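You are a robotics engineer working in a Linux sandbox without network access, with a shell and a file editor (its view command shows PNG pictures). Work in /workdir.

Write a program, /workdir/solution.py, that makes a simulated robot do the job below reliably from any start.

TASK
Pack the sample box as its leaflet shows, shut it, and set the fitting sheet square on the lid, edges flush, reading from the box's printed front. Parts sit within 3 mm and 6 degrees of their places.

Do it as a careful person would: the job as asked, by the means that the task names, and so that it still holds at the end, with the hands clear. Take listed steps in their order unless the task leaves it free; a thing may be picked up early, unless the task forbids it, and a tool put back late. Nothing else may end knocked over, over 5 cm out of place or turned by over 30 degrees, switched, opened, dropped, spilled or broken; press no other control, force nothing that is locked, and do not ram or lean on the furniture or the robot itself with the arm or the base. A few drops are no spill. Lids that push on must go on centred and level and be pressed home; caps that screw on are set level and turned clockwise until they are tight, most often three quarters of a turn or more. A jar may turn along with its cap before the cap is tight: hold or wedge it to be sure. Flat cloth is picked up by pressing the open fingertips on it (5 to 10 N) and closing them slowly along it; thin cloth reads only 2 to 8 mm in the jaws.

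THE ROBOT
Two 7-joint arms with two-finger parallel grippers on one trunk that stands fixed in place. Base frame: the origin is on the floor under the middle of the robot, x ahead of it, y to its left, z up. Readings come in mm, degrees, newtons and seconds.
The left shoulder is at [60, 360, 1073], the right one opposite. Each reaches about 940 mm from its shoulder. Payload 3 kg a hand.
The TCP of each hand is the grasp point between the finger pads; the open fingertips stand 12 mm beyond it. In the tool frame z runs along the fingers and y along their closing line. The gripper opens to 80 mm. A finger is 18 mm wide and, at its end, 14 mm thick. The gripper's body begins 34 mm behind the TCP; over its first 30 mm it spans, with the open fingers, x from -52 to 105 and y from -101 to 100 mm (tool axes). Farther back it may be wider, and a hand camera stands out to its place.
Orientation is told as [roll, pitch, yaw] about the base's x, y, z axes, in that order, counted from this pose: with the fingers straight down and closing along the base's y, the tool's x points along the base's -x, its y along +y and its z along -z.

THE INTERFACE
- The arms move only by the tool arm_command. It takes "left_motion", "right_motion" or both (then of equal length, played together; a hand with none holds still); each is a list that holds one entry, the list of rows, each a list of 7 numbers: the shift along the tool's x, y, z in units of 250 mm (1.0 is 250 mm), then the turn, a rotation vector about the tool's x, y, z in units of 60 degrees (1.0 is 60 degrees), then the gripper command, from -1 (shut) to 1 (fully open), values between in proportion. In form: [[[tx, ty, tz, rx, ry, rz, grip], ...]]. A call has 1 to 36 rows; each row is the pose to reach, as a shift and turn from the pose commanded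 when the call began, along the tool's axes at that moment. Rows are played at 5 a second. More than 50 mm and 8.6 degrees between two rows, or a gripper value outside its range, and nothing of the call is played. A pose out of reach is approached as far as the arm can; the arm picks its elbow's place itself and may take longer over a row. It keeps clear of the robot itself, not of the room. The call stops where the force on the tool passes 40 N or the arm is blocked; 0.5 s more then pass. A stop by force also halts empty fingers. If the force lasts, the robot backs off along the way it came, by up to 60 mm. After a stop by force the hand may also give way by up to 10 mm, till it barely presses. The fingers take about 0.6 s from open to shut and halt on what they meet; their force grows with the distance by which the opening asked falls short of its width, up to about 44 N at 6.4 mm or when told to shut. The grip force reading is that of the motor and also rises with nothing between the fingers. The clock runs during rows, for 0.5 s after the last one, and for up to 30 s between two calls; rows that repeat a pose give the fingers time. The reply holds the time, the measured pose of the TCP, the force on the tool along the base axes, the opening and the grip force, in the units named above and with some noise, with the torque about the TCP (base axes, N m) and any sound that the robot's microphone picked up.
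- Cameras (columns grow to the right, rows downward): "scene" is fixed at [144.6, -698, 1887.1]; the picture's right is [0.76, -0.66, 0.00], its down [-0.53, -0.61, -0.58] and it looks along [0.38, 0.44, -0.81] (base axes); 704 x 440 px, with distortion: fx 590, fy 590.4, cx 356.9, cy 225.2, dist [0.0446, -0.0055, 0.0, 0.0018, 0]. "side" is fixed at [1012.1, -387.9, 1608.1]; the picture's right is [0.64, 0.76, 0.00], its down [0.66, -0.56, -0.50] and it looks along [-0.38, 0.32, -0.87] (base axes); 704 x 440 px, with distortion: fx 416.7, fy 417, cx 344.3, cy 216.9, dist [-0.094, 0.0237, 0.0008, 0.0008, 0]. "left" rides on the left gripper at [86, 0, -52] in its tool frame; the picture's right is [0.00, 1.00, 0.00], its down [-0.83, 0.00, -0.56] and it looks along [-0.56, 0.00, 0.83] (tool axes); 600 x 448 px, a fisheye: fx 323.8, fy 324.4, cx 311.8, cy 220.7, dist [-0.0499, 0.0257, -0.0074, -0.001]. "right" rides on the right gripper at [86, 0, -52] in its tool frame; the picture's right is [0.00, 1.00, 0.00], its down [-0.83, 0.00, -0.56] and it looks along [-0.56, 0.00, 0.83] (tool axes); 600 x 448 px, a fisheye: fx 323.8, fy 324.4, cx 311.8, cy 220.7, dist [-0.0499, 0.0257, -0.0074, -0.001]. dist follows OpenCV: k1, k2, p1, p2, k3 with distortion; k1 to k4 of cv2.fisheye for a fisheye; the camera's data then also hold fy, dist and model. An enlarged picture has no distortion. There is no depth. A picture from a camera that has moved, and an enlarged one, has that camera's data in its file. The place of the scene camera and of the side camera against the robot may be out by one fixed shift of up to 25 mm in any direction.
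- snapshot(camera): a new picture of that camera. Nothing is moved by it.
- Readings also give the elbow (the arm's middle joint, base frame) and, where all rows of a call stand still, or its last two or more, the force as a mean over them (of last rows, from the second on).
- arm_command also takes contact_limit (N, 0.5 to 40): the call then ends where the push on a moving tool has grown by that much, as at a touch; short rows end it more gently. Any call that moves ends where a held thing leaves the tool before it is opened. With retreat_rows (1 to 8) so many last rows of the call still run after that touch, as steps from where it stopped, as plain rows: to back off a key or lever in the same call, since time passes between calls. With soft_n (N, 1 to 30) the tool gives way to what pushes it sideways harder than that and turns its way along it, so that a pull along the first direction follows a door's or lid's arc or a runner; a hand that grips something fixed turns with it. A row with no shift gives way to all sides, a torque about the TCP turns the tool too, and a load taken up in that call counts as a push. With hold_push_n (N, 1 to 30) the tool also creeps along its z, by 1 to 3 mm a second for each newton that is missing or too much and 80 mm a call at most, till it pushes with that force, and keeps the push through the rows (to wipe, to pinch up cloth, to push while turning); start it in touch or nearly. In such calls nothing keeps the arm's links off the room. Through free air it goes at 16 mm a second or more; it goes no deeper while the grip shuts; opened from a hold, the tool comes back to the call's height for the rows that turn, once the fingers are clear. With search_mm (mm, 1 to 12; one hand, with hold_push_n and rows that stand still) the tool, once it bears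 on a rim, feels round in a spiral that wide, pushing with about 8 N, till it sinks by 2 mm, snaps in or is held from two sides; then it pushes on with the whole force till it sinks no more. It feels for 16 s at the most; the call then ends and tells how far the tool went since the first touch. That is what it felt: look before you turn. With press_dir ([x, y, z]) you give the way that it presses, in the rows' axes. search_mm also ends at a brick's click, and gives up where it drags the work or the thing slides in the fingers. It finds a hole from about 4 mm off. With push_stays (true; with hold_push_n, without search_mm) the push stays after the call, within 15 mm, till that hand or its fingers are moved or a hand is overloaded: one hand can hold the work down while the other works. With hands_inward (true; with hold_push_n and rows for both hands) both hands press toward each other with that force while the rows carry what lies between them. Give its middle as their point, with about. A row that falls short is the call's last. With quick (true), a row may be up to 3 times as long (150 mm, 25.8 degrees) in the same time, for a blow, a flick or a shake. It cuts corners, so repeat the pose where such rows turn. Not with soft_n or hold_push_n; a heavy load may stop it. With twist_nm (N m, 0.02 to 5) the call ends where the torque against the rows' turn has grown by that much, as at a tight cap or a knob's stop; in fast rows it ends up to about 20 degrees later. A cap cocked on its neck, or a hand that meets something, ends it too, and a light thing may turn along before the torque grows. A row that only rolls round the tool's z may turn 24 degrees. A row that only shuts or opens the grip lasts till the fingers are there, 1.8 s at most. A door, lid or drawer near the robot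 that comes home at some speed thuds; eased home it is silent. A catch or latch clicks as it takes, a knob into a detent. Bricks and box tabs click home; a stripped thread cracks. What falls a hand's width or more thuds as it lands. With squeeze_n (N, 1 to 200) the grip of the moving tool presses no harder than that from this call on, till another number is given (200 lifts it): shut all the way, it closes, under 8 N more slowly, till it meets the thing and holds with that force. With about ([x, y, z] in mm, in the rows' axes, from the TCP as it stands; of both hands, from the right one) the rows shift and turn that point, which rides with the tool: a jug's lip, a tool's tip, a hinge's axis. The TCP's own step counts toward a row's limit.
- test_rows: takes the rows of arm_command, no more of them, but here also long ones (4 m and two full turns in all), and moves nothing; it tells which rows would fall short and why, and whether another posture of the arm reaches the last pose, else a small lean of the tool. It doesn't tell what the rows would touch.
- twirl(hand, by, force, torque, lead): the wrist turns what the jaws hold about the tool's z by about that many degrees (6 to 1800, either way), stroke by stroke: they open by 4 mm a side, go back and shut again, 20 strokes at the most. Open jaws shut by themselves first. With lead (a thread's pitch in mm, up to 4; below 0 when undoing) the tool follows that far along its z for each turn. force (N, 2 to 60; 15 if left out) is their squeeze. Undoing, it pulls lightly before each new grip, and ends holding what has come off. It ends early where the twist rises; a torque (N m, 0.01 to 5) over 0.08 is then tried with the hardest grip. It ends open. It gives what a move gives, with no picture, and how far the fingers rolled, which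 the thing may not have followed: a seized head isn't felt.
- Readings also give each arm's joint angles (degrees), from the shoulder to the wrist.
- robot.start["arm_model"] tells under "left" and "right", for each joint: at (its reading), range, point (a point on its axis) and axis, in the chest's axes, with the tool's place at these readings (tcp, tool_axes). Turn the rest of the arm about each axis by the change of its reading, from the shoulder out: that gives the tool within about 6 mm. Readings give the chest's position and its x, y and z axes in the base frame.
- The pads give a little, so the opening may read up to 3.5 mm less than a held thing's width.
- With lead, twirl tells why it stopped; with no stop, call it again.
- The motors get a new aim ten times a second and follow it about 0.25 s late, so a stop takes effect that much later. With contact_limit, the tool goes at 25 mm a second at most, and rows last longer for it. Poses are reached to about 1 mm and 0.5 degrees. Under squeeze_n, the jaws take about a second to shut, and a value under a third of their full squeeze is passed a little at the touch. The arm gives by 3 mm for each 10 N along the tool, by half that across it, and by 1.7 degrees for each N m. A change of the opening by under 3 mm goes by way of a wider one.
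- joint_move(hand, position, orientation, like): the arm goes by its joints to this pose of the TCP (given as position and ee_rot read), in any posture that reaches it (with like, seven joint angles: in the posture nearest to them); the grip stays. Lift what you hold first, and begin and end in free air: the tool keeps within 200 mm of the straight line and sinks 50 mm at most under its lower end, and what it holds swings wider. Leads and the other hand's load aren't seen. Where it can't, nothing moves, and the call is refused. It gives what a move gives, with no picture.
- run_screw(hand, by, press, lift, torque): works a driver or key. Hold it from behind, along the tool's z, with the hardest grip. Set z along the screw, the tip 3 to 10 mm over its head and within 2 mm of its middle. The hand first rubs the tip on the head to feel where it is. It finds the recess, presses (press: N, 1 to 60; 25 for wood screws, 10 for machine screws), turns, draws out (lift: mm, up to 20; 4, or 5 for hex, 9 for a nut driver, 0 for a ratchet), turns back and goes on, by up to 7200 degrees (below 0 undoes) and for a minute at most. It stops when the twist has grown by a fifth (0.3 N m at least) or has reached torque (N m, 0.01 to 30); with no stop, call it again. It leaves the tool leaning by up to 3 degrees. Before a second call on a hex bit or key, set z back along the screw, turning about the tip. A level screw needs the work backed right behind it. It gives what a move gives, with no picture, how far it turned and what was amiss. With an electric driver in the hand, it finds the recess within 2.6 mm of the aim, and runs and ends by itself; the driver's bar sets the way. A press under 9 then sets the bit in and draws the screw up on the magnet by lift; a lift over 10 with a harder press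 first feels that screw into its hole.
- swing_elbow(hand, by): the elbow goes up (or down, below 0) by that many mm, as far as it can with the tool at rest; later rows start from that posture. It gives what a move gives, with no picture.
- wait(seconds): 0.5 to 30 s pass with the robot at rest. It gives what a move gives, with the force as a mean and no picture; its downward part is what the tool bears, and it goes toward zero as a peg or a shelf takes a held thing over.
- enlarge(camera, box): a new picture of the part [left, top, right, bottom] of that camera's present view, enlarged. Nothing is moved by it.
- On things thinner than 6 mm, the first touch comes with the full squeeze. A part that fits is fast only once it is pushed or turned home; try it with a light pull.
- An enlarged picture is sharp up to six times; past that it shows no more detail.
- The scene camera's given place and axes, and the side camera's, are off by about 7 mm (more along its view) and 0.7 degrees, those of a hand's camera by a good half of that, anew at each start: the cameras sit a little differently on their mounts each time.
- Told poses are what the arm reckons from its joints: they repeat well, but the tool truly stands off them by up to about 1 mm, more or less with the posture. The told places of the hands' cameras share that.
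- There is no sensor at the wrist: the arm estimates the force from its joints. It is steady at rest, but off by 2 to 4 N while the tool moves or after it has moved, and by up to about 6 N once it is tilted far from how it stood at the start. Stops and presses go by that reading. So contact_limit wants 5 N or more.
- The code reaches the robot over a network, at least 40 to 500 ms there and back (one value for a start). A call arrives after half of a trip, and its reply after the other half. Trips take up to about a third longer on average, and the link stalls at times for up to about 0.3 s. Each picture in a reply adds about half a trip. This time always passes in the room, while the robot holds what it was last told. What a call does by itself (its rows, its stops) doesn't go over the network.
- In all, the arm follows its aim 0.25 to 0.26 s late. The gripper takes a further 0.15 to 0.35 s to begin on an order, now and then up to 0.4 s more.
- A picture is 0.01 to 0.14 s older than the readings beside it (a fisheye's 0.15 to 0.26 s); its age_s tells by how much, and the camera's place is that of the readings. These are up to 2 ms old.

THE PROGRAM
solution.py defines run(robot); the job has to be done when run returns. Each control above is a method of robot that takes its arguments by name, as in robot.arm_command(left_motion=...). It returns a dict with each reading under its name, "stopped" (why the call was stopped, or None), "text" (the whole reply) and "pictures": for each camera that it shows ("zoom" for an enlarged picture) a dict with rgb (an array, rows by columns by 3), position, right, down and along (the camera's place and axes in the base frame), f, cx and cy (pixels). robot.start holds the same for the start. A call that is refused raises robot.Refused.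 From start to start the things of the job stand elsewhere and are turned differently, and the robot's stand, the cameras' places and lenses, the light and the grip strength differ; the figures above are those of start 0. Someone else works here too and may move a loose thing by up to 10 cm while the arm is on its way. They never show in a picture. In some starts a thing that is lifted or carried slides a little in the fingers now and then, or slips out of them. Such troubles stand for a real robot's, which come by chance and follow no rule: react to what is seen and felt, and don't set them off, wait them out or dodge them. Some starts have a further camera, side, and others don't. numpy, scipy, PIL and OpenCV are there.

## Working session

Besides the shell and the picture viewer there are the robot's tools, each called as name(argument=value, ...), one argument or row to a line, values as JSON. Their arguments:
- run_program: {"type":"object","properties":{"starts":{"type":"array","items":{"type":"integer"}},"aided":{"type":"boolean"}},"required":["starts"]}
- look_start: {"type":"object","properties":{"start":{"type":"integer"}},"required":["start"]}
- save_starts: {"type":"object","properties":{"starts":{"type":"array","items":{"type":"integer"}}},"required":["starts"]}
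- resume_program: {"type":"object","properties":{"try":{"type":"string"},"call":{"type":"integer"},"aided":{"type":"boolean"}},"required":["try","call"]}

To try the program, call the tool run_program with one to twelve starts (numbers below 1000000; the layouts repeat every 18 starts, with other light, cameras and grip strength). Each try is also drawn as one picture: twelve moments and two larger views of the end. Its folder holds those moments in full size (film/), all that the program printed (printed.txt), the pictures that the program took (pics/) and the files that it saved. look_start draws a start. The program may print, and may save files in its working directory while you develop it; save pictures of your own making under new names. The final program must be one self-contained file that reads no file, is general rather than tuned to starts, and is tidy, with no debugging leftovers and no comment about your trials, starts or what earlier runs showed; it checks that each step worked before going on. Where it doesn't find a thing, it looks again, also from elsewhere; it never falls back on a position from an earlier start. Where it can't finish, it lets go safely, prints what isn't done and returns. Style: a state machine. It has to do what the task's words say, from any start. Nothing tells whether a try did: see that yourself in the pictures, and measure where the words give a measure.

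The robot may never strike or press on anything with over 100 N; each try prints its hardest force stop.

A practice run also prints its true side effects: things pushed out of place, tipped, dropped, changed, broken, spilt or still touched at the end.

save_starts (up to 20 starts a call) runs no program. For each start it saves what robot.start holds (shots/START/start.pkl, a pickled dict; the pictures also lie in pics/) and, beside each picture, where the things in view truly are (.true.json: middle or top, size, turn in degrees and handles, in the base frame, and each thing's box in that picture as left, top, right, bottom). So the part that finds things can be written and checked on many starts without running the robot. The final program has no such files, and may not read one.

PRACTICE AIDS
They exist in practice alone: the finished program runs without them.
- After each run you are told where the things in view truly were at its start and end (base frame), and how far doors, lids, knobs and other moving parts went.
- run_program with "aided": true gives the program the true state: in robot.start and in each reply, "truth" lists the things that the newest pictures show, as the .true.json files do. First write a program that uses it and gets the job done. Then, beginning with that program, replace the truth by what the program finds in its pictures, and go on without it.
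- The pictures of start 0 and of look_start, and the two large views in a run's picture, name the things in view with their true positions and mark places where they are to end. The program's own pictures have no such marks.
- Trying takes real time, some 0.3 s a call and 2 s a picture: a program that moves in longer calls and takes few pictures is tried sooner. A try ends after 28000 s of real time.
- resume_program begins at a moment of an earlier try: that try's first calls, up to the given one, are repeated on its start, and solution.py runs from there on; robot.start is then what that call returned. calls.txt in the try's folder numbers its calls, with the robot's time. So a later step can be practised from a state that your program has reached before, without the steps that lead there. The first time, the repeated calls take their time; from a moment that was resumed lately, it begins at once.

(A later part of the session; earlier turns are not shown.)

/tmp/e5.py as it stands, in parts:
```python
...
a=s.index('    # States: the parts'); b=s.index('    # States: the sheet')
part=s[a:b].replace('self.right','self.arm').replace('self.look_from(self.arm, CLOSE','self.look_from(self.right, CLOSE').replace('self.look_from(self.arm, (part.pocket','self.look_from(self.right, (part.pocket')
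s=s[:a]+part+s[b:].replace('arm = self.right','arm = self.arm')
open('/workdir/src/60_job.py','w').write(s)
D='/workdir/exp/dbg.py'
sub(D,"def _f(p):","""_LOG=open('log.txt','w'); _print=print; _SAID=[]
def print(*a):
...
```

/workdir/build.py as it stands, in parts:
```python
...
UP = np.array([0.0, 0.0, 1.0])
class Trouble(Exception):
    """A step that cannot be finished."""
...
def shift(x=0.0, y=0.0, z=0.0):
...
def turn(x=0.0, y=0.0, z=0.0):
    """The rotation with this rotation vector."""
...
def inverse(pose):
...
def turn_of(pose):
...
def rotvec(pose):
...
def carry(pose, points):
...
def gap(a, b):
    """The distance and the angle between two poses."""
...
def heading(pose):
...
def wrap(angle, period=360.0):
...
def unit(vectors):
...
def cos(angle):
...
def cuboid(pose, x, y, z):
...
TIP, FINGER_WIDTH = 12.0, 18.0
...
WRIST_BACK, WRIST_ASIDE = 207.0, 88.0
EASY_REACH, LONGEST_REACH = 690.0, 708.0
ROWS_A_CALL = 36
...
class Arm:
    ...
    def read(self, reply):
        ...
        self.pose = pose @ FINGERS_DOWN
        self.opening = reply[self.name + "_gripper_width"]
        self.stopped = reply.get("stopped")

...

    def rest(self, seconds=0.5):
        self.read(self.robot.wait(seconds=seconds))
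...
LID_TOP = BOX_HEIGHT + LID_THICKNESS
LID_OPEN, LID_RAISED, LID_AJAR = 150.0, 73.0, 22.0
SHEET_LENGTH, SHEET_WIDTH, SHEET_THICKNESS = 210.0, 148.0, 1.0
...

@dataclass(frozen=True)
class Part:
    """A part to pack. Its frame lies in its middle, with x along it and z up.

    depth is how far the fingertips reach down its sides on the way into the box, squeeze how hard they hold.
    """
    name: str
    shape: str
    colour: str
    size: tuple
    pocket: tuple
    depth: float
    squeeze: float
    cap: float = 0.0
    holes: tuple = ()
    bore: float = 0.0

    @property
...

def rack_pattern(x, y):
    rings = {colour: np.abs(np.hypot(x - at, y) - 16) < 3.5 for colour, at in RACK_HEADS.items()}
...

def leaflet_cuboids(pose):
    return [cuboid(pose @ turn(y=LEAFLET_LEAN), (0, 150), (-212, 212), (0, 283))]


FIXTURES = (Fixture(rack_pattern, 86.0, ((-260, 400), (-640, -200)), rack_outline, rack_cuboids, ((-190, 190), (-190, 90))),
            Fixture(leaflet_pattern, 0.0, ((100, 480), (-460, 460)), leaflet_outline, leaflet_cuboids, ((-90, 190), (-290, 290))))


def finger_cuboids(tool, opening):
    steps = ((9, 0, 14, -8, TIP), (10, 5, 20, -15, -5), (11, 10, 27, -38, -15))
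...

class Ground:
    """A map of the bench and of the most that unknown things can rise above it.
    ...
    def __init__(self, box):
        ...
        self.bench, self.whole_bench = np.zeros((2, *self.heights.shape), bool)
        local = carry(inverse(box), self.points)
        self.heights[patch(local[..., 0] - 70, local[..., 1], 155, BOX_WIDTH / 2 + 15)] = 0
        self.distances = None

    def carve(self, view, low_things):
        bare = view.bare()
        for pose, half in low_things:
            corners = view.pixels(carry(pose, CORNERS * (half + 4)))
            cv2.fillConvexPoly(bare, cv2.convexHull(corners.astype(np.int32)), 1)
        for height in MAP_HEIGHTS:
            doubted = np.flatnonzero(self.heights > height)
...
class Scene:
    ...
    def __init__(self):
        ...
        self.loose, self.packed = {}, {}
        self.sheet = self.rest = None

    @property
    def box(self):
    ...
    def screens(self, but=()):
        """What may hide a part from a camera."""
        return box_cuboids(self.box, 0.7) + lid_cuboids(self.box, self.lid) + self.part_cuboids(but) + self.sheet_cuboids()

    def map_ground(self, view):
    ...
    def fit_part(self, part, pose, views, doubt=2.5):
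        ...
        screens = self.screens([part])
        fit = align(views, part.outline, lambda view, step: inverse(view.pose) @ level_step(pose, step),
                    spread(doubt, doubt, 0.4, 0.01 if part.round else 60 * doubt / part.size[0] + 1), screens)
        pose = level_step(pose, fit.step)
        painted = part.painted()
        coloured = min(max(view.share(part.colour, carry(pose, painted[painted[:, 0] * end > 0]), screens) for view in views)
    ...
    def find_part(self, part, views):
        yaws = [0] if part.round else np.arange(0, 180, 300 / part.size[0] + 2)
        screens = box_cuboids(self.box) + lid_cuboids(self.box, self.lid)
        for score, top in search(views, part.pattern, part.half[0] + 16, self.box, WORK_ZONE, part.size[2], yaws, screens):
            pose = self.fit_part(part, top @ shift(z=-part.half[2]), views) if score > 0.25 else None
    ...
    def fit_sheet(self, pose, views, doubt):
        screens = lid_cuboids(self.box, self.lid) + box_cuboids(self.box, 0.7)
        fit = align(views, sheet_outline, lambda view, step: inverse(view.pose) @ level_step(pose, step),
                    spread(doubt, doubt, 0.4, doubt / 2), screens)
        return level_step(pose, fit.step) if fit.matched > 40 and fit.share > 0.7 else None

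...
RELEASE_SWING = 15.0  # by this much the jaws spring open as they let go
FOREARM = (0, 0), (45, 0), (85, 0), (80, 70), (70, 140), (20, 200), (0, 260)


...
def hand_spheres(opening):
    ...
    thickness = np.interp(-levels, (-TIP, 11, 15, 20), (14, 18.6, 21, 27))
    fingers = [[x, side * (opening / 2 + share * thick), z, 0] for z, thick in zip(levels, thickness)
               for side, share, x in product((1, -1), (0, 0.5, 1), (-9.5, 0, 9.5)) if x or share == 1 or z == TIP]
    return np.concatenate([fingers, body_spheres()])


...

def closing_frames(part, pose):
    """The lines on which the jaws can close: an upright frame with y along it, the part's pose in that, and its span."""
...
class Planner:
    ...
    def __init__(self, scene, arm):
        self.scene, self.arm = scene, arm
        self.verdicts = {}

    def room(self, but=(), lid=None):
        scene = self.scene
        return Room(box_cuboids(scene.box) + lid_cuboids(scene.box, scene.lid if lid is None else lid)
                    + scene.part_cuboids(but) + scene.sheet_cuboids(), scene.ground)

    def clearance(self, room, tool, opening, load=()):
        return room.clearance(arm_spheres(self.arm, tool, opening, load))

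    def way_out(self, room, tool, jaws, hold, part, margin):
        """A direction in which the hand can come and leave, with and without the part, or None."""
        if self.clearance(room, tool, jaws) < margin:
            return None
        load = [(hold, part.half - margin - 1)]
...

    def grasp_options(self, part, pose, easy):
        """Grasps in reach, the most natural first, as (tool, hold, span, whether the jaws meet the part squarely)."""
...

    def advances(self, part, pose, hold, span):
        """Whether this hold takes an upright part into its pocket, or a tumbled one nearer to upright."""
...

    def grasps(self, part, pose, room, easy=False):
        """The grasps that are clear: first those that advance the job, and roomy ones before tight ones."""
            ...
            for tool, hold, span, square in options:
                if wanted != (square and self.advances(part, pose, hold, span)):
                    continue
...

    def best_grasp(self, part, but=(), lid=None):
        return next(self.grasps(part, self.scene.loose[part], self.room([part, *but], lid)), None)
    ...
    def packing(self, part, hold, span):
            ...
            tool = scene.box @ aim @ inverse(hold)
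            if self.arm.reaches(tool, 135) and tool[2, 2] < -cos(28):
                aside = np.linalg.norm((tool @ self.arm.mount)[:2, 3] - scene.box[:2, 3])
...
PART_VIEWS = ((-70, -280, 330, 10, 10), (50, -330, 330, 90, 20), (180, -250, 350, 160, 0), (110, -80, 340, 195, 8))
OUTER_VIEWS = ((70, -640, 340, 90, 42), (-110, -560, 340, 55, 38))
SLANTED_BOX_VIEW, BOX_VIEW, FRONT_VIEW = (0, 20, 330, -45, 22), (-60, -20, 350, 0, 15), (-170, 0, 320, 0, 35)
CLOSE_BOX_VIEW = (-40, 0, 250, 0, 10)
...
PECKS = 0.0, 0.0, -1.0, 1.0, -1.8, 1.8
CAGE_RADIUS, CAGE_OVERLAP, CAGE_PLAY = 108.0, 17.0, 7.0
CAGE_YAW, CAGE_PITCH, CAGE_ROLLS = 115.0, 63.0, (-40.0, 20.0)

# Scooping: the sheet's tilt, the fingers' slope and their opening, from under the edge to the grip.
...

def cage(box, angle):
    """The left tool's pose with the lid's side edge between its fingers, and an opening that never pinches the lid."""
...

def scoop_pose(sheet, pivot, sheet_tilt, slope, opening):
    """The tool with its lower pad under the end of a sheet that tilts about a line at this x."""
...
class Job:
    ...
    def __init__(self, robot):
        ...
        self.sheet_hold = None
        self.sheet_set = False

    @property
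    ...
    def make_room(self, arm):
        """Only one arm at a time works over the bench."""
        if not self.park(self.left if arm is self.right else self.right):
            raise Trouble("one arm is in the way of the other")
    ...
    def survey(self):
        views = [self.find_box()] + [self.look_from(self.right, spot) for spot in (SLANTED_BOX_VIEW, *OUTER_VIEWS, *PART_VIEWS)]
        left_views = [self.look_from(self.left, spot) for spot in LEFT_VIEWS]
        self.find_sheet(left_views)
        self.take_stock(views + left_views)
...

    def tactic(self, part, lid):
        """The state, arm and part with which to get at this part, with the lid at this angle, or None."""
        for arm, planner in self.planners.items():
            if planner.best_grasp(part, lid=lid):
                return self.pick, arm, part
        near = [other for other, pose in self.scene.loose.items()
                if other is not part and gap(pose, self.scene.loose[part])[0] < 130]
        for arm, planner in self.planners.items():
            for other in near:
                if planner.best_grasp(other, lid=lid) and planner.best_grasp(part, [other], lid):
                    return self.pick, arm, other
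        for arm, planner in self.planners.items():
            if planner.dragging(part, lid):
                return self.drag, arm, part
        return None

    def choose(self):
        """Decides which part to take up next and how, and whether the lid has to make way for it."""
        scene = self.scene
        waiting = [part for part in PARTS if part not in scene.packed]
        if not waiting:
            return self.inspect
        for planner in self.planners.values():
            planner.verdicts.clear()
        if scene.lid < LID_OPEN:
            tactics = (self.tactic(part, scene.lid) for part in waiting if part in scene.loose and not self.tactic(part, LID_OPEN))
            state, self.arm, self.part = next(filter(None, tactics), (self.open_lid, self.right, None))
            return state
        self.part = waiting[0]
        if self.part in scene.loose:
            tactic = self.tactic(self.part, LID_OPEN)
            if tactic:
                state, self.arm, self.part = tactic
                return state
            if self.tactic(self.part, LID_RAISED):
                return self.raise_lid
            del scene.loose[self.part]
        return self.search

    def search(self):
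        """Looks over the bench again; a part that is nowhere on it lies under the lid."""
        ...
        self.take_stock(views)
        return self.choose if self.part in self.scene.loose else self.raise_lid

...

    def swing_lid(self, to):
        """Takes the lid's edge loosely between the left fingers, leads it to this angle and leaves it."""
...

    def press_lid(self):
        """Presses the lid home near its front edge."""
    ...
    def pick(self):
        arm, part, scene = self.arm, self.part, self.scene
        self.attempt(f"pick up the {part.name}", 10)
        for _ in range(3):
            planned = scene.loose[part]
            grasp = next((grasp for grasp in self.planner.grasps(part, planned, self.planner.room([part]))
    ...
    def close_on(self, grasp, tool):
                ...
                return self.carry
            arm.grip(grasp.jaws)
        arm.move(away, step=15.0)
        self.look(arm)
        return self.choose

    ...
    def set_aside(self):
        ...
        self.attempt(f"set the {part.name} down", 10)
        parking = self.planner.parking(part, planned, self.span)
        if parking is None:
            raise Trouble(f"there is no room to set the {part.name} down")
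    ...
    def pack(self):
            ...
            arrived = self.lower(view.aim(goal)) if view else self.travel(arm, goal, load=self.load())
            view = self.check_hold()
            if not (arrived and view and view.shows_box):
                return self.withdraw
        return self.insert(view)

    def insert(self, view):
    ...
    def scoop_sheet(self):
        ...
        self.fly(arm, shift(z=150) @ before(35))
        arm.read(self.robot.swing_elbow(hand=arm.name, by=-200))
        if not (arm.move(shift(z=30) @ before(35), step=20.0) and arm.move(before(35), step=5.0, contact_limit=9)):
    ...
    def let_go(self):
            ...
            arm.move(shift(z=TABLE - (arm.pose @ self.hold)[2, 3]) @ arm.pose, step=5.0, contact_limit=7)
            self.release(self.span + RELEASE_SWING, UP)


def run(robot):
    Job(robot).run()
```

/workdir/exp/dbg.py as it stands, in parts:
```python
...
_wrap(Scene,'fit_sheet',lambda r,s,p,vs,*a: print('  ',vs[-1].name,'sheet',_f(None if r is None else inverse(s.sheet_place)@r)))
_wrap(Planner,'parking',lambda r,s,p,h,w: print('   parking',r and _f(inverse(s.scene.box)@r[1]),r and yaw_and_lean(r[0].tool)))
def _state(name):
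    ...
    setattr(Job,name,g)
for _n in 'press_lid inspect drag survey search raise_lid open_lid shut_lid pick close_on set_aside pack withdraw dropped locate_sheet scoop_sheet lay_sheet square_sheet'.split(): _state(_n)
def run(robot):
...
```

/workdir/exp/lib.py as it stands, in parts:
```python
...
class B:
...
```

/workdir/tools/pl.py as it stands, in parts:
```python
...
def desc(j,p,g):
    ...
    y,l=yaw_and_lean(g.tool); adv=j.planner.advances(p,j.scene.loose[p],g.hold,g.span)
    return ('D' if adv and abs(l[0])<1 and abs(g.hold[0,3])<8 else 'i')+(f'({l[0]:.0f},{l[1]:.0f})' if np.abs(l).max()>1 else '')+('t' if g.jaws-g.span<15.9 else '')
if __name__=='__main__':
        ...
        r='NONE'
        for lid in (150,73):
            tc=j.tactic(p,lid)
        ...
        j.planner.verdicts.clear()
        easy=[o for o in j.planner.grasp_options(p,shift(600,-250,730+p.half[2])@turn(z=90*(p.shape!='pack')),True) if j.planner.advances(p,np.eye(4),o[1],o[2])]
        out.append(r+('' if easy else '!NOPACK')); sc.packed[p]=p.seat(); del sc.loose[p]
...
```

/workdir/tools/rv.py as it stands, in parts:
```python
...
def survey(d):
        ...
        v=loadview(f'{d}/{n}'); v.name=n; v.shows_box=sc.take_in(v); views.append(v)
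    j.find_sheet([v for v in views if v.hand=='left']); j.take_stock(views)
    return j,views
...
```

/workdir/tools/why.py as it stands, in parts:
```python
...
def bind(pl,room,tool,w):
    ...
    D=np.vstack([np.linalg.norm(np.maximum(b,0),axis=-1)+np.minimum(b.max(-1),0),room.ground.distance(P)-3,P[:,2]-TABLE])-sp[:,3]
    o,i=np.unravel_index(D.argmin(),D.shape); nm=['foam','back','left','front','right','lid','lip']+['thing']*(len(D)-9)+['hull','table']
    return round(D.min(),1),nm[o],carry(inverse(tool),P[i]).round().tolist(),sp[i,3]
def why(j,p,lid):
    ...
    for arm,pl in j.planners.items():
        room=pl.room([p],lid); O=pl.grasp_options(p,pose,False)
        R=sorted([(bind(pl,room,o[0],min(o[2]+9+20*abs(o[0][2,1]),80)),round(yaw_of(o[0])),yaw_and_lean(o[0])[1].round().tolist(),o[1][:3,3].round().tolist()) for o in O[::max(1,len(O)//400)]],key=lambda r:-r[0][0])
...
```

```bash
cd /workdir; python3 - <<'E'
import sys; sys.path.insert(0,'tools')
from ed import *
# fixtures
block(TH,'@dataclass(frozen=True)\nclass Fixture','def rack_pattern','''@dataclass(frozen=True)
class Fixture:
    """A thing that stands beside the work.

    Its pattern of colours, so wide, lies at this height somewhere in the zone; within its surroundings
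    nothing but its cuboids stands on the bench.
    """
    pattern: callable
    radius: float
    height: float
    zone: tuple
    outline: callable
    cuboids: callable
    surroundings: tuple


''')
block(TH,'def leaflet_cuboids','def finger_cuboids','''def leaflet_cuboids(pose):
    return [cuboid(pose @ turn(y=LEAFLET_LEAN), (-3, 150), (-212, 212), (0, 283))]


FIXTURES = (Fixture(rack_pattern, 130, 86, ((-260, 400), (-640, -200)), rack_outline, rack_cuboids, ((-190, 175), (-190, 90))),
            Fixture(leaflet_pattern, 250, 0, ((100, 480), (-460, 460)), leaflet_outline, leaflet_cuboids, ((-90, 190), (-300, 300))))


''')
sub(TH,'LID_OPEN, LID_RAISED, LID_AJAR = 150.0, 73.0, 22.0','LID_OPEN, LID_AJAR = 150.0, 22.0')
sub(S,'''class Ground:''','''def fit_level(views, outline, pose, cover, screens):
    """Lays the outline of a thing that lies level on the pictures; returns its pose and the fit."""
    fit = align(views, outline, lambda view, step: inverse(view.pose) @ level_step(pose, step), cover, screens)
    return level_step(pose, fit.step), fit


class Ground:''')
sub(S,'''        local = carry(inverse(box), self.points)
        self.heights[patch(local[..., 0] - 70, local[..., 1], 155, BOX_WIDTH / 2 + 15)] = 0
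        self.distances = None
''','''        self.distances = None
        self.clear(box, (-BOX_DEPTH / 2 - 10, 1.5 * BOX_DEPTH), (-BOX_WIDTH / 2 - 15, BOX_WIDTH / 2 + 15))

    def clear(self, frame, x, y):
        """Marks a stretch on which all that stands is known."""
        local = carry(inverse(frame), self.points)
        self.heights[patch(local[..., 0] - np.mean(x), local[..., 1] - np.mean(y), np.ptp(x) / 2, np.ptp(y) / 2)] = 0
''')
sub(S,"        self.sheet = self.rest = None\n","        self.sheet = self.rest = None\n        self.fixtures = []\n")
sub(S,'''        return box_cuboids(self.box, 0.7) + lid_cuboids(self.box, self.lid) + self.part_cuboids(but) + self.sheet_cuboids()
''','''        return (box_cuboids(self.box, 0.7) + lid_cuboids(self.box, self.lid) + self.part_cuboids(but)
                + self.sheet_cuboids() + self.fixtures)

    def find_fixture(self, fixture, views):
        (score, top), = search(views, fixture.pattern, fixture.radius, self.box, fixture.zone, fixture.height,
                               range(-30, 31, 3), self.screens(), cell=4.0, count=1)
        pose, fit = fit_level(views, fixture.outline, top @ shift(z=-fixture.height), spread(6, 6, 0.3, 2), self.screens())
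        if score > 0.4 and fit.share > 0.4:
            self.fixtures += fixture.cuboids(pose)
            self.ground.clear(pose, *fixture.surroundings)
''')
sub(S,'''        fit = align(views, part.outline, lambda view, step: inverse(view.pose) @ level_step(pose, step),
                    spread(doubt, doubt, 0.4, 0.01 if part.round else 60 * doubt / part.size[0] + 1), screens)
        pose = level_step(pose, fit.step)
''','''        cover = spread(doubt, doubt, 0.4, 0.01 if part.round else 60 * doubt / part.size[0] + 1)
        pose, fit = fit_level(views, part.outline, pose, cover, screens)
''')
sub(S,'''        fit = align(views, sheet_outline, lambda view, step: inverse(view.pose) @ level_step(pose, step),
                    spread(doubt, doubt, 0.4, doubt / 2), screens)
        return level_step(pose, fit.step) if fit.matched > 40 and fit.share > 0.7 else None''','''        pose, fit = fit_level(views, sheet_outline, pose, spread(doubt, doubt, 0.4, doubt / 2), screens)
        return pose if fit.matched > 40 and fit.share > 0.7 else None''')
sub(S,"        screens = box_cuboids(self.box) + lid_cuboids(self.box, self.lid)\n        for score, top","        screens = box_cuboids(self.box) + lid_cuboids(self.box, self.lid) + self.fixtures\n        for score, top")
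# arm
sub(B,'''        self.opening = reply[self.name + "_gripper_width"]
''','''        self.opening, self.elbow = reply[self.name + "_gripper_width"], np.array(reply[self.name + "_elbow"])
''')
sub(B,'''    def rest(self''','''    def swing_elbow(self, by):
        self.read(self.robot.swing_elbow(hand=self.name, by=by))

    def raise_elbow(self):
        """Brings the elbow back over the line from the shoulder to the wrist, where the plans expect it."""
        if abs(unit(np.cross(UP, self.wrist(self.pose) - self.shoulder)) @ (self.elbow - self.shoulder)) > 70:
            self.swing_elbow(300)

    def rest(self''')
# planner
block(P,'    fingers = [[x, side','    return np.concatenate([fingers','''    fingers = [[x, side * (opening / 2 + share * thick), z, 0] for z, thick in zip(levels, thickness)
               for side, x, share in product((1, -1), (-9.5, 0, 9.5), np.linspace(0, 1, 7 if z == TIP else 3))
               if x or share == 1 or z == TIP]
''')
block(P,'    def room(self','    def clearance(self, room','''    def room(self, but=(), lid=None):
        """The scene without these parts and with the lid at this angle; while it is ajar, the left hand holds it."""
        scene, lid = self.scene, self.scene.lid if lid is None else lid
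        keeper = [cuboid(cage(scene.box, lid)[0], (-70, 115), (-110, 110), (-300, TIP))] * (lid == LID_AJAR)
        return Room(box_cuboids(scene.box) + lid_cuboids(scene.box, lid) + keeper + scene.part_cuboids(but)
                    + scene.sheet_cuboids() + scene.fixtures, scene.ground)

    def shunned(self, tool):
        """Whether the hand has met something unforeseen on its way to about this pose."""
        return any(np.all(np.less(gap(tool, blocked), (20, 12))) for blocked in self.blocked)

''')
sub(P,"        self.verdicts = {}\n","        self.verdicts, self.blocked = {}, []\n")
sub(P,"                if wanted != (square and self.advances(part, pose, hold, span)):","                if wanted != (square and self.advances(part, pose, hold, span)) or self.shunned(tool):")
sub(P,"            if self.arm.reaches(tool, 135) and tool[2, 2] < -cos(28):","            if self.arm.reaches(tool, 135) and tool[2, 2] < -cos(28) and not self.shunned(tool):")
s=open('src/60_job.py').read()
i=s.index('def cage('); k=s.index('def scoop_pose'); cage=s[i:k]; s=s[:i]+s[k:]
consts='''CAGE_RADIUS, CAGE_OVERLAP, CAGE_PLAY = 108.0, 17.0, 7.0
CAGE_YAW, CAGE_PITCH, CAGE_ROLLS = 115.0, 63.0, (-40.0, 20.0)
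'''
s=s.replace(consts,''); open('src/60_job.py','w').write(s)
sub(P,'(0, 260)\n','(0, 260)\n'+consts)
sub(P,'def closing_frames',cage+'def closing_frames')
# job
sub(J,'OUTER_VIEWS = ((70, -640, 340, 90, 42), (-110, -560, 340, 55, 38))\n','')
sub(J,'''(SLANTED_BOX_VIEW, *OUTER_VIEWS, *PART_VIEWS)]
        left_views = [self.look_from(self.left, spot) for spot in LEFT_VIEWS]
''','''(SLANTED_BOX_VIEW, *PART_VIEWS)]
        left_views = [self.look_from(self.left, spot) for spot in LEFT_VIEWS]
        for fixture in FIXTURES:
            self.scene.find_fixture(fixture, views + left_views)
''')
sub(J,'''        """Only one arm at a time works over the bench."""
        if not self.park(''','''        """Only one arm at a time moves over the bench."""
        if not self.holding_lid and not self.park(''')
sub(J,"        self.sheet_set = False\n","        self.holding_lid = self.sheet_set = False\n")
block(J,'    def tactic(self','    def search(self','''    def tactic(self, part, lid):
        """The state, arm and part with which to get at this part, with the lid at this angle, or None."""
        planners = [planner for arm, planner in self.planners.items() if arm is self.right or lid == LID_OPEN]
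        for planner in planners:
            if planner.best_grasp(part, lid=lid):
                return self.pick, planner.arm, part
        near = [other for other, pose in self.scene.loose.items()
                if other is not part and gap(pose, self.scene.loose[part])[0] < 130]
        for planner, other in product(planners, near):
            if planner.best_grasp(other, lid=lid) and planner.best_grasp(part, [other], lid):
                return self.pick, planner.arm, other
        return next(((self.drag, planner.arm, part) for planner in planners if planner.dragging(part, lid)), None)

    def choose(self):
        """Decides which part to take up next and how, and whether the lid has to make way for it."""
        scene = self.scene
        waiting = [part for part in PARTS if part not in scene.packed]
        if not waiting:
            return self.inspect
        for planner in self.planners.values():
            planner.verdicts.clear()
        if self.holding_lid:
            tactics = (self.tactic(part, LID_AJAR) for part in waiting if part in scene.loose and not self.tactic(part, LID_OPEN))
            state, self.arm, self.part = next(filter(None, tactics), (self.open_lid, self.right, None))
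            return state
        self.part = waiting[0]
        if self.part in scene.loose:
            tactic = self.tactic(self.part, LID_OPEN)
            if tactic:
                state, self.arm, self.part = tactic
                return state
            if self.tactic(self.part, LID_AJAR):
                return self.hold_lid
            del scene.loose[self.part]
        return self.search

''')
sub(J,"        return self.choose if self.part in self.scene.loose else self.raise_lid","        return self.choose if self.part in self.scene.loose or self.holding_lid else self.hold_lid")
block(J,'    def swing_lid(self','    def press_lid(self','''    def take_lid(self):
        """Takes the lid's side edge loosely between the left fingers; tells whether that worked."""
        arm, scene = self.left, self.scene
        self.look_from(arm, LID_VIEWS["left"])
        box, (pose, opening) = scene.box, cage(scene.box, scene.lid)
        if self.travel(arm, shift(*40 * box[:3, 1]) @ pose, opening + 30):
            self.look(arm)
            self.holding_lid = gap(box, scene.box)[0] < 5 and arm.move(pose, step=15.0, contact_limit=8) and arm.grip(opening)
            if not self.holding_lid:
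                self.leave_lid()
        return self.holding_lid

    def lead_lid(self, to):
        scene = self.scene
        poses, openings = zip(*(cage(scene.box, angle) for angle in np.linspace(scene.lid, to, int(abs(to - scene.lid) / 4) + 2)))
        self.left.play(poses, openings)
        scene.lid = to
        scene.doubt_box(2.0)

    def leave_lid(self):
        arm = self.left
        arm.move(shift(*40 * self.scene.box[:3, 1]) @ arm.pose, step=10.0)
        arm.move(shift(z=90) @ arm.pose)
        self.holding_lid = False

    def lay_lid_back(self):
        self.park(self.right)
        self.lead_lid(LID_OPEN - 2)
        self.left.grip(self.left.jaws + 25)
        self.leave_lid()
        self.scene.lid = LID_OPEN

    def hold_lid(self):
        """Holds the lid ajar with the left hand, so that the right one gets at what lay under it."""
        self.attempt("get at what lies under the lid", 5)
        if self.take_lid():
            self.lead_lid(LID_AJAR)
            self.take_stock([self.look_from(self.right, spot) for spot in BEHIND_VIEWS])
        return self.choose

    def open_lid(self):
        self.attempt("open the lid again", 7)
        if self.holding_lid or self.take_lid():
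            self.lay_lid_back()
        if not self.measure_lid(self.left):
            raise Trouble("the lid fell shut")
        return self.choose if self.scene.lid == LID_OPEN else self.open_lid

    def shut_lid(self):
        self.attempt("shut the lid", 3)
        if self.take_lid():
            self.lead_lid(LID_AJAR)
            self.leave_lid()
            self.scene.lid = 0.0
        return self.shut_lid if self.measure_lid(self.left) > LID_AJAR else self.press_lid

''')
sub(J,'''        self.attempt(f"pick up the {part.name}", 10)
''','''        self.attempt(f"pick up the {part.name}", 10)
        arm.raise_elbow()
''')
sub(J,'''            arm.grip(grasp.jaws)
        arm.move(away''','''            arm.grip(grasp.jaws)
        else:
            self.planner.blocked.append(tool)
        arm.move(away''')
sub(J,'''        parking = self.planner.parking(part, planned, self.span)
''','''        arm.raise_elbow()
        parking = self.planner.parking(part, planned, self.span)
''')
sub(J,'''            view = self.check_hold()
            if not (arrived and view and view.shows_box):
''','''            view = self.check_hold()
            if view and not arrived:
                self.planner.blocked.append(scene.box @ aim @ inverse(self.hold))
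            if not (arrived and view and view.shows_box):
''')
sub(J,"        arm.read(self.robot.swing_elbow(hand=arm.name, by=-200))","        arm.swing_elbow(-200)")
sub(J,'''            self.release(self.span + RELEASE_SWING, UP)

''','''            self.release(self.span + RELEASE_SWING, UP)
        if self.holding_lid:
            self.lay_lid_back()

''')
sub('exp/dbg.py',"search raise_lid","search hold_lid")
sub('exp/dbg.py',"_wrap(Planner,'parking'","_wrap(Arm,'swing_elbow',lambda r,a,by: print('   elbow',a.name,by,_J[0].robot.last[a.name+'_joint angles']))\n_wrap(Scene,'find_fixture',lambda r,s,f,v: print('   fixtures',len(s.fixtures)))\n_wrap(Planner,'parking'")
sub('tools/rv.py',"    j.find_sheet([v for v in views if v.hand=='left'])","    for F in FIXTURES: sc.find_fixture(F,views)\n    j.find_sheet([v for v in views if v.hand=='left'])")
sub('tools/pl.py',"for lid in (150,73):","for lid in (150,22):")
sub('tools/why.py',"['thing']*(len(D)-9)","[f'thing{i}/{len(D)-9}' for i in range(len(D)-9)]")
E
sh mk.sh dbg; rm /tmp/scene_*.pkl; cat tools/t8.py | head -30; python3 -m pyflakes build.py 2>/dev/null | head
```

```text
import sys; sys.path.insert(0,'/workdir/tools')
from ds import *
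import pickle
class RB: pass
def setup(d):
    s=int(d.split('start')[1]); rb=RB(); rb.start=pickle.load(open(f'/workdir/shots/{s}/start.pkl','rb'))
    j=Job(rb); sc=j.scene; Tt=T(d); views=[]
    for n in ['R0','R1','R3','R4','R5','R6','L0','L1','L2','L3']:
        v=loadview(f'{d}/{n}'); sc.take_in(v); views.append(v)
    j.find_sheet(views[6:]); j.take_stock(views)
    for p in PARTS:
        if p not in sc.loose: sc.loose[p]=truepose(Tt[TN[p]],p)
    return j,views,Tt
if __name__=='__main__':
  ims=[]
  for d in SETS:
    j,views,Tt=setup(d); sc=j.scene; g=sc.ground
    g.distance(np.zeros(3)); H=(g.distances<0).sum(2)*6
    im=cv2.applyColorMap(np.uint8(np.clip(H,0,255)),cv2.COLORMAP_JET); im[(H==0)&g.bench]=(120,150,170); im=cv2.resize(im,None,fx=3,fy=3,interpolation=0)
    for n,t in Tt.items():
        if 'size' in t:
            c=carry(inverse(g.frame)@shift(*t['centre'])@turn(z=t['yaw']),np.array([[1,1,0],[1,-1,0],[-1,-1,0],[-1,1,0]])*t['size']/2)
            cv2.polylines(im,[np.int32((c[:,1::-1]-[MAP_ZONE[1][0],MAP_ZONE[0][0]])/2+1)],True,(255,255,255))
    ims.append(im[::-1,::-1])
  cv2.imwrite('/tmp/a.png',np.vstack([np.hstack(ims[k:k+3]) for k in(0,3,6)]))
```

```bash
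cd /workdir; python3 - <<'E'
import sys; sys.path.insert(0,'tools')
from ed import *
sub('tools/t8.py',"    j.find_sheet(views[6:])","    for F in FIXTURES: sc.find_fixture(F,views)\n    j.find_sheet(views[6:])")
E
python3 tools/pl.py 0 1 2 3 4 5 6 7 8 > /tmp/p1 & python3 tools/pl.py 9 10 11 12 13 14 15 16 17 >/tmp/p2; wait; cat /tmp/p1 /tmp/p2
```

```text
0 ['D', 'D', 'LD(0,8)', 'D', 'D', 'D', 'D'] 19.1
1 ['i(-8,-0)t', 'Dt', 'D', 'D(0,-24)', 'NONE', 'D(0,-8)', 'D'] 20.7
2 ['D', 'O:lar', 'D', 'D', 'D', 'Dt', 'D'] 19.1
3 ['D(-0,8)', 'LD(-0,-24)', 'D', 'D(-0,-8)', 'D', 'D', 'D'] 16.1
4 ['LD', 'D', 'D', 'D(-0,-16)', 'D', 'D', 'D(0,-8)'] 19.1
5 ['D(-0,-16)', 'Li(0,-8)t', 'D', 'D', 'D', 'Dt', 'D'] 16.5
6 ['D(0,24)', 'D(-0,16)', 'LD(0,-24)t', 'D', 'D', 'D(0,8)', 'D'] 16.3
7 ['i(-0,-16)', 'D', 'D', 'LD', 'D(-0,-24)', 'D', 'D'] 17.1
8 ['D', 'D', 'D', 'D', 'D', 'D', 'D'] 10.8
9 ['D', 'LD', 'D', 'D(-0,8)', 'D', 'i(0,36)', 'D(0,-24)'] 20.3
10 ['D', 'D(0,-16)', 'D(-0,-8)', 'D', 'D(0,-8)', 'D', 'D'] 13.7
11 ['drag', 'D(-0,-8)t', 'D', 'LD(0,8)t', 'D', 'D', 'D'] 15.3
12 ['i', 'D', 'D', 'D', 'D', 'D', 'D'] 11.1
13 ['NONE', 'D', 'D(0,24)', 'D', 'D', 'D(0,-8)', 'LD'] 26.4
14 ['i', 'D', 'D', 'Li(0,-8)', 'D', 'D', 'i(-0,36)'] 23.2
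15 ['drag', 'D', 'D(-0,24)', 'i', 'D', 'Dt', 'Li(0,36)'] 23.9
16 ['LD', 'D', 'D', 'D', 'D', 'D', 'D'] 15.9
17 ['LD(0,16)', 'D', 'D', 'i', 'D', 'Dt', 'D'] 21.6
```

```bash
cd /workdir; python3 tools/why.py 1,4,150 13,0,150  & python3 tools/why.py 11,0,150 15,0,150 15,0,22 > /tmp/w2; wait; cat /tmp/w2
```

```text
start 1 white pot at [ 209. -273.   13.] 0 lid 150
  right 237 [((0.7, 'thing8/12', [20.0, 94.0, -34.0], 1.5), 125, [-0.0, 48.0, -0.0], [-13.0, 0.0, 11.0]), ((-1.3, 'thing8/12', [20.0, 94.0, -34.0], 1.5), 125, [-0.0, 48.0, -0.0], [-10.0, 0.0, 9.0])]
    press 42 0 [((0.8, 'thing9/12', [-22.0, -101.0, -41.0], 1.5), -60, [-0.0, -30.0, 0.0])]
  left 0 []
    press 0 0 []
start 13 rail at [ 273. -314.   10.] 42 lid 150
  right 117 [((-3.7, 'thing8/12', [107.0, 15.0, -75.0], 1.5), 43, [-8.0, -24.0, 0.0], [22.0, 1.0, 0.0]), ((-9.9, 'thing8/12', [107.0, 15.0, -64.0], 1.5), 42, [0.0, -16.0, 0.0], [4.0, 0.0, 14.0])]
    press 85 2 [((7.7, 'table', [107.0, -15.0, -32.0], 1.5), 0, [0.0, -30.0, 0.0])]
  left 0 []
    press 0 0 []
start 11 rail at [ 206. -225.   10.] 106 lid 150
  right 4 [((0.9, 'table', [-10.0, 30.0, 12.0], 0.0), 105, [-8.0, 16.0, 0.0], [46.0, 1.0, 22.0]), ((-7.0, 'lid', [0.0, 0.0, -140.0], 47.0), 105, [-8.0, 24.0, -0.0], [42.0, 1.0, 29.0])]
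    press 70 10 [((17.9, 'lid', [-22.0, 101.0, -82.0], 1.5), 15, [0.0, -15.0, -0.0])]
  left 0 []
    press 0 0 []
start 15 rail at [ 221. -198.   10.] 126 lid 150
  right 46 [((2.0, 'table', [-10.0, 30.0, 12.0], 0.0), 131, [-8.0, 8.0, -0.0], [33.0, 1.0, 14.0]), ((1.0, 'table', [-10.0, 30.0, 12.0], 0.0), 130, [-8.0, 16.0, 0.0], [17.0, 1.0, 14.0])]
    press 67 6 [((20.0, 'table', [-10.0, 0.0, 12.0], 0.0), 180, [0.0, 30.0, 0.0])]
  left 0 []
    press 3 0 [((-19.4, 'table', [107.0, -15.0, -32.0], 1.5), -45, [0.0, -45.0, 0.0])]
start 15 rail at [ 221. -198.   10.] 126 lid 22
  right 46 [((2.0, 'table', [-10.0, 30.0, 12.0], 0.0), 131, [-8.0, 8.0, -0.0], [33.0, 1.0, 14.0]), ((2.0, 'table', [10.0, -30.0, 12.0], 0.0), -49, [8.0, -8.0, -0.0], [-33.0, -1.0, 14.0])]
    press 67 24 [((20.1, 'table', [-10.0, -0.0, 12.0], 0.0), 150, [-0.0, 15.0, -0.0])]
  left 0 []
    press 3 0 [((-19.4, 'table', [107.0, -15.0, -32.0], 1.5), -45, [0.0, -45.0, 0.0])]
```

```bash
cd /workdir; cat > exp/reach.py <<'E'
def run(robot):
    j=Job(robot); a=j.right
    a.move(tool_pose((600,-420,1040)))
    for z,pitch in ((1040,0),(1040,-20)):
        for st in (690,700,706,710,713,716,718,720):
            p=tool_pose((1100,-420,z),0,pitch)
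            while a.stretch(p)>st+0.05: p=shift(-(a.stretch(p)-st))@p
            ok=a.can_follow([p]); a.move(p,step=10.); g=gap(a.pose,p); r=robot.wait(seconds=0.5); a.read(r)
            print(st,ok,np.round(g,2),np.round(gap(a.pose,p),2),r['right_joint angles'][3],r['right_contact_force'])
        a.move(tool_pose((600,-420,1040)))
E
sh mk.sh reach
```

```text
(no output)
```

run_program(
  starts=[13],
  aided=true,
)

```text
start 13: the program ran to its end; ended at 51 s after 51 calls; force stops 0; side effects: none; picture: runs/026_start13/film.png
truly, at the start (base frame, mm): white sample box middle [607.0, 49.0, 759.0], turned -90.0 degrees; sample rail middle [881.0, -265.0, 740.0], turned 42.0 degrees; large show block middle [484.0, -164.0, 743.0], turned 172.0 degrees; medium show block middle [588.0, -228.0, 741.0], turned 165.0 degrees; small show block middle [608.0, -138.0, 740.0], turned -72.0 degrees; yellow grease pot middle [755.0, -25.0, 744.0], turned -23.0 degrees; white cap pot middle [775.0, -192.0, 743.0], turned -119.0 degrees; orange seal pack middle [488.0, -4.0, 742.0], turned -60.0 degrees; fitting sheet middle [705.0, 288.0, 765.0], turned 10.0 degrees; blue camera head middle [572.0, -338.0, 779.0], turned -90.0 degrees; green magnet head middle [634.0, -338.0, 781.0], turned -90.0 degrees; red probe head middle [696.0, -338.0, 775.0], turned -90.0 degrees; sample box lid middle [753.0, 49.0, 827.0], turned to 150.0 degrees (shut 0.0, open 150.0); tool block middle [665.0, -338.0, 763.0], turned -90.0 degrees; sheet rest middle [705.0, 288.0, 747.0], turned -74.0 degrees; yellow nozzle head middle [758.0, -338.0, 776.0], turned -90.0 degrees
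truly, at the end (base frame, mm): white sample box middle [607.0, 49.0, 759.0], turned -90.0 degrees; sample rail middle [881.0, -265.0, 740.0], turned 42.0 degrees; large show block middle [484.0, -164.0, 743.0], turned 172.0 degrees; medium show block middle [588.0, -228.0, 741.0], turned 165.0 degrees; small show block middle [608.0, -138.0, 740.0], turned -72.0 degrees; yellow grease pot middle [755.0, -25.0, 744.0], turned -23.0 degrees; white cap pot middle [775.0, -192.0, 743.0], turned -119.0 degrees; orange seal pack middle [488.0, -4.0, 742.0], turned -60.0 degrees; fitting sheet middle [705.0, 288.0, 765.0], turned 10.0 degrees; green magnet head middle [634.0, -338.0, 781.0], turned -90.0 degrees; blue camera head middle [572.0, -338.0, 779.0], turned -90.0 degrees; dock post middle [645.0, -428.0, 775.0], turned -94.0 degrees; red probe head middle [696.0, -338.0, 775.0], turned -90.0 degrees; sample box lid middle [753.0, 49.0, 827.0], turned to 150.0 degrees (shut 0.0, open 150.0); tool block middle [665.0, -338.0, 763.0], turned -90.0 degrees; dock post middle [745.0, -428.0, 775.0], turned -85.0 degrees
truly, parts that move: sample box lid turns from 0 (shut) to 150 (open) degrees: 150 at the start, 150 to 150 on the way, 150 at the end
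690 True [0.59 0.1 ] [0.67 0.1 ] 59.8 [-2.0, 2.6, 0.7]
700 True [1.38 0.4 ] [1.26 0.4 ] 53.7 [-0.5, 1.1, 1.9]
706 True [0.45 0.1 ] [0.48 0.1 ] 48.5 [0.0, 1.9, 0.5]
710 True [0.8 0.1] [0.74 0.1 ] 45.9 [1.1, 2.7, 2.2]
713 True [0.3 0.1] [0.3 0.1] 41.8 [-0.4, 2.5, 2.0]
716 True [0.95 0.1 ] [0.97 0.1 ] 38.8 [-1.2, 1.9, 2.1]
718 True [0.95 0.4 ] [0.96 0.4 ] 31.4 [-1.8, 0.2, 2.3]
720 True [1.19 0.1 ] [1.18 0.1 ] 31.4 [-1.8, 0.6, 1.2]
690 True [0.97 0.14] [0.83 0.14] 59.3 [-0.9, 0.8, 3.4]
700 True [0.81 0.14] [0.83 0.14] 53.2 [-1.8, 2.1, 2.2]
706 True [0.7  0.39] [0.65 0.39] 48.9 [-1.4, 1.7, 3.5]
710 True [0.5  0.14] [0.5  0.14] 45.3 [-0.9, 1.6, 3.9]
713 True [0.33 0.14] [0.4  0.14] 41.5 [0.0, 1.6, 2.8]
716 True [0.4  0.48] [0.5  0.48] 37.3 [1.1, 2.3, 1.9]
718 True [0.8 0.1] [0.85 0.1 ] 34.3 [-0.6, 0.8, 3.2]
720 True [0.81 0.3 ] [0.51 0.2 ] 25.2 [-2.0, 2.1, 3.0]
```

```bash
cd /workdir; python3 - <<'E'
import sys; sys.path.insert(0,'tools')
from ed import *
sub(B,'EASY_REACH, LONGEST_REACH = 690.0, 708.0','EASY_REACH, LONGEST_REACH = 690.0, 715.0')
block(P,'    def grasp_options(self','    def advances(self','''    def grasp_options(self, part, pose, easy, square):
        """Grasps in reach, the most natural first, as (tool, hold, span). Jaws that do not meet a part squarely turn it."""
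        options, tumbled = [], part.turns(pose) > 0
        pitches = (0, 8, -8, 16, -16) + (24, -24, 36, -36, 48, -48) * (tumbled or not easy)
        rolls, skews = (5, -5, 10, -10, 16, -16, 23, -23), (15, -15, 28, -28) * (not part.round)
        slants = [(0, 0)] + ([(roll, 0) for roll in rolls] + [(0, skew) for skew in skews]) * (not square)
        for frame, lying, span in closing_frames(part, pose):
            end, top = (np.min(part.half / np.maximum(np.abs(lying[axis, :3]), 1e-6)) for axis in (0, 2))
            alongs = [0] + [side * far for far in (20, 35, 50) for side in (1, -1) if far < end - 15 and not square]
            points = [(along, top + TIP - depth) for along in alongs for depth in {part.depth, max(part.depth - 4, 7), 13}]
            points += [(side * min(end - 3, 30), min(top - 3, 30)) for side in (1, -1) if tumbled]
            wind = abs(self.arm.wind(frame @ FINGERS_DOWN))
            for (along, height), pitch, (roll, skew) in product(points, pitches, slants):
                depth = top + TIP - height
                if depth > 0.5 * abs(roll) + 5:
                    cost = abs(pitch) + 3 * abs(roll) + 2 * abs(skew) + abs(along) + abs(depth - part.depth) + wind / 10
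                    options.append((cost, len(options), frame, lying, span, (along, 0, height), pitch, roll, skew))
        for _, _, frame, lying, span, point, pitch, roll, skew in sorted(options):
            tool = frame @ tool_pose(point, skew, pitch, roll)
            if self.arm.reaches(tool, 125 if easy else 145):
                yield tool, inverse(tool_pose(point, 0, pitch, roll / 2)) @ lying, span

''')
block(P,'    def grasps(self','    def best_grasp','''    def clear_grasp(self, part, pose, room, option, play, margin):
        """The grasp with this play between the jaws and the part, if it keeps the margin from everything else."""
        tool, hold, span = option
        slant = np.linalg.norm((inverse(tool) @ pose @ inverse(hold))[[0, 2], 1]) * (not part.round) + abs(tool[2, 1]) / 2
        jaws = min(span / np.sqrt(1 - slant ** 2) + 2 * play + 22 * slant, FULL_OPENING)
        out = self.way_out(room, tool, jaws, hold, part, margin)
        if out is not None and Room([(hold, part.half)]).distances(body_spheres()[:, :3]).min() > 4 and not self.shunned(tool):
            return Grasp(tool, hold, span, jaws, out)
        return None

    def grasps(self, part, pose, room, easy=False):
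        """The grasps that are clear: first those that advance the job, and roomy ones before tight ones."""
        for advancing in (True,) if easy else (True, False):
            tight = []
            for option in self.grasp_options(part, pose, easy, advancing):
                grasp = self.clear_grasp(part, pose, room, option, 4.5, 2.0)
                if grasp and (not advancing or self.advances(part, pose, *option[1:])):
                    roomy = self.clear_grasp(part, pose, room, option, 8.0, 5.0)
                    if roomy:
                        yield roomy
                    elif not easy or part.turns(pose):
                        tight.append(grasp)
                    if len(tight) > 60:
                        break
            yield from tight

''')
sub('tools/pl.py',"easy=[o for o in j.planner.grasp_options(p,shift(600,-250,730+p.half[2])@turn(z=90*(p.shape!='pack')),True)","easy=[o for o in j.planner.grasp_options(p,shift(600,-250,730+p.half[2])@turn(z=90*(p.shape!='pack')),True,True)")
sub('tools/pl.py',"    return ('D' if adv","    sk=wrap(yaw_of(g.tool)-heading(j.scene.loose[p]),90)*(not p.round)\n    return (f's{sk:.0f}' if abs(sk)>9 else 'D' if adv")
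sub('tools/why.py',"O=pl.grasp_options(p,pose,False)","O=list(pl.grasp_options(p,pose,False,False))")
E
sh mk.sh dbg; python3 tools/pl.py 0 1 2 3 4 5 6 7 8 > /tmp/p1 & python3 tools/pl.py 9 10 11 12 13 14 15 16 17 >/tmp/p2; wait; cat /tmp/p1 /tmp/p2
```

```text
0 ['D', 'D', 'LD(0,8)', 'D', 'D', 'D', 'D'] 20.1
1 ['i(-5,-0)', 'Dt', 'D', 'D(0,-24)', 'D(-0,24)', 'D(0,-8)', 'D'] 20.1
2 ['D', 'O:lar', 'D', 'D', 'D', 'Dt', 'D'] 20.2
3 ['D(-0,8)', 'LD(-0,-24)', 'D', 'D(-0,-8)', 'D', 'D', 'D'] 15.2
4 ['LD', 'D', 'D', 'D(-0,-16)', 'D', 'D', 'D(0,-8)'] 22.0
5 ['D(-0,-16)', 'Li(5,-8)', 'D', 'D', 'D', 'Dt', 'D'] 15.8
6 ['D(0,24)', 'D(-0,16)', 'LD(0,-24)t', 'D', 'D', 'D(0,8)', 'D'] 16.0
7 ['i(-0,-8)', 'D', 'D', 'LD', 'D(-0,-24)', 'D', 'D'] 17.3
8 ['D', 'D', 'D', 'D', 'D', 'D', 'D'] 10.4
9 ['D', 'LD', 'D', 'D(-0,8)', 'D', 'i(0,36)', 'D(0,-24)'] 19.5
10 ['D', 'D(0,-16)', 'D(-0,-8)', 'D', 'D(0,-8)', 'D', 'D'] 13.5
11 ['s28(0,24)', 'D(-0,-8)t', 'D', 'LD(0,8)t', 'D', 'D', 'D'] 18.3
12 ['i', 'D', 'D', 'D', 'D', 'D', 'D'] 12.3
13 ['s15(-0,-24)', 'D', 'D(0,24)', 'D', 'D', 'D(0,-8)', 'LD'] 29.0
14 ['i', 'D', 'D', 'Li(0,-8)', 'D', 'D', 'i(-0,36)'] 29.3
15 ['i(-5,24)', 'D', 'D(-0,24)', 'i', 'D', 'Dt', 'Li(-5,-24)'] 22.1
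16 ['s28(-0,-24)', 'D', 'D', 'D', 'D', 'D', 'D'] 16.0
17 ['LD(0,8)', 'D', 'D', 'i', 'D', 'Dt', 'D'] 25.4
```

```bash
cd /workdir; cat > tools/ik.py <<'E'
import sys; sys.path.insert(0,'/workdir/tools')
from rv import *
class K:
    def __init__(s,name,start=0):
        st=pickle.load(open(f'/workdir/shots/{start}/start.pkl','rb')); m=st['arm_model'][name]
        s.at=np.array(m['at']); s.rng=np.array(m['range']); s.P=np.array(m['point'])+st['chest position']; s.A=unit(np.array(m['axis']))
        s.T=shift(*(np.array(m['tcp'])+st['chest position'])); s.T[:3,:3]=np.array(m['tool_axes']).T
    def fk(s,q):
        M=np.eye(4); ax=[];pt=[]
        for p,a,d in zip(s.P,s.A,q-s.at):
            ax.append(M[:3,:3]@a); pt.append(carry(M,p)); M=M@shift(*p)@turn(*a*d)@shift(*-p)
        return M@s.T,np.array(ax),np.array(pt)
    def ik(s,T,q,n=60,clip=True):
        q=np.array(q,float)
        for _ in range(n):
            M,ax,pt=s.fk(q); e=np.r_[(T-M)[:3,3]/300,np.radians(rotvec(turn_of(T)@inverse(turn_of(M))))]
            if np.linalg.norm(e)<2e-3: return q
            Jm=np.vstack([np.cross(ax,M[:3,3]-pt).T/300,ax.T]); d=np.degrees(Jm.T@np.linalg.solve(Jm@Jm.T+1e-3*np.eye(6),e))
            q+=d*min(1,25/np.abs(d).max())
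            if clip: q=np.clip(q,*s.rng.T)
        return None
    def margin(s,q): return np.minimum(q-s.rng[:,0],s.rng[:,1]-q).min()
def truth(s):
    T={}
    for f in glob.glob(f'/workdir/shots/{s}/pics/*.true.json'):
        z=json.load(open(f))
        for t in (z if isinstance(z,list) else z.get('things',[])): T[t['name']]=t
    return T
if __name__=='__main__':
    k=K('left'); rg=np.random.default_rng(0)
    for s in map(int,sys.argv[1:]):
        t=truth(s)['fitting sheet']; sh=shift(*t['centre'][:2],766)@turn(z=wrap(t['yaw'],180))
        Ps=[shift(-35)@scoop_pose(sh,72.5,0,42,80)]+[scoop_pose(sh,72.5,*g) for g in SCOOP]; Ps.append(shift(z=70)@Ps[-1])
        R=[]
        for _ in range(60):
            q=k.ik(Ps[3],rg.uniform(*k.rng.T))
            if q is None: continue
            Q=[k.ik(p,q) for p in Ps]
            if any(x is None for x in Q): continue
            el=k.fk(q)[2][3]
            R.append((min(map(k.margin,Q)),Q[0].round(),Q[-2].round(),el.round()))
        R.sort(key=lambda r:-r[0]); print(s,t['centre'][:2],t['yaw'],len(R))
        for r in R[:3]: print('   ',round(r[0]),*r[1:])
E
python3 tools/ik.py 14 0 10 & python3 tools/ik.py 12 11 5 >/tmp/w2; wait; cat /tmp/w2; for s in 3 12 14; do grep -n -i 'swing_elbow' runs/025_start$s/calls.txt | cut -c1-200; done
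```

```text
14 [610.0, 192.0] -14.0 0
0 [582.0, 154.0] 1.0 16
    22 [  31.   21.   -1.  143. -138.   35.   76.] [  36.   22.   -0.  148. -140.   62.   83.] [ 217.  255. 1340.]
    22 [  56.   24.  -25.  141. -141.   29.   86.] [  62.   24.  -24.  147. -138.   56.   90.] [ 186.  209. 1334.]
    16 [ -21.   30.   46.  146. -138.   49.   57.] [ -15.   31.   45.  151. -148.   75.   67.] [ 275.  367. 1319.]
10 [615.0, 190.0] -17.0 0
12 [707.0, 348.0] 8.0 0
11 [750.0, 128.0] -17.0 0
5 [617.0, 108.0] -5.0 9
    16 [  61.   30.  -28.  132. -147.   23.   90.] [  67.   29.  -29.  139. -144.   50.   93.] [ 189.  184. 1316.]
    12 [-111.  -33.  144.  131. -150.   20.   97.] [-103.  -33.  141.  138. -144.   46.   98.] [ 170.  158. 1305.]
    8 [-104.  -37.  138.  129. -154.   18.  106.] [ -93.  -39.  133.  137. -143.   42.  105.] [ 146.  130. 1289.]
338:338 654.4 s swing_elbow
229:229 401.9 s swing_elbow
312:312 499.6 s swing_elbow
```

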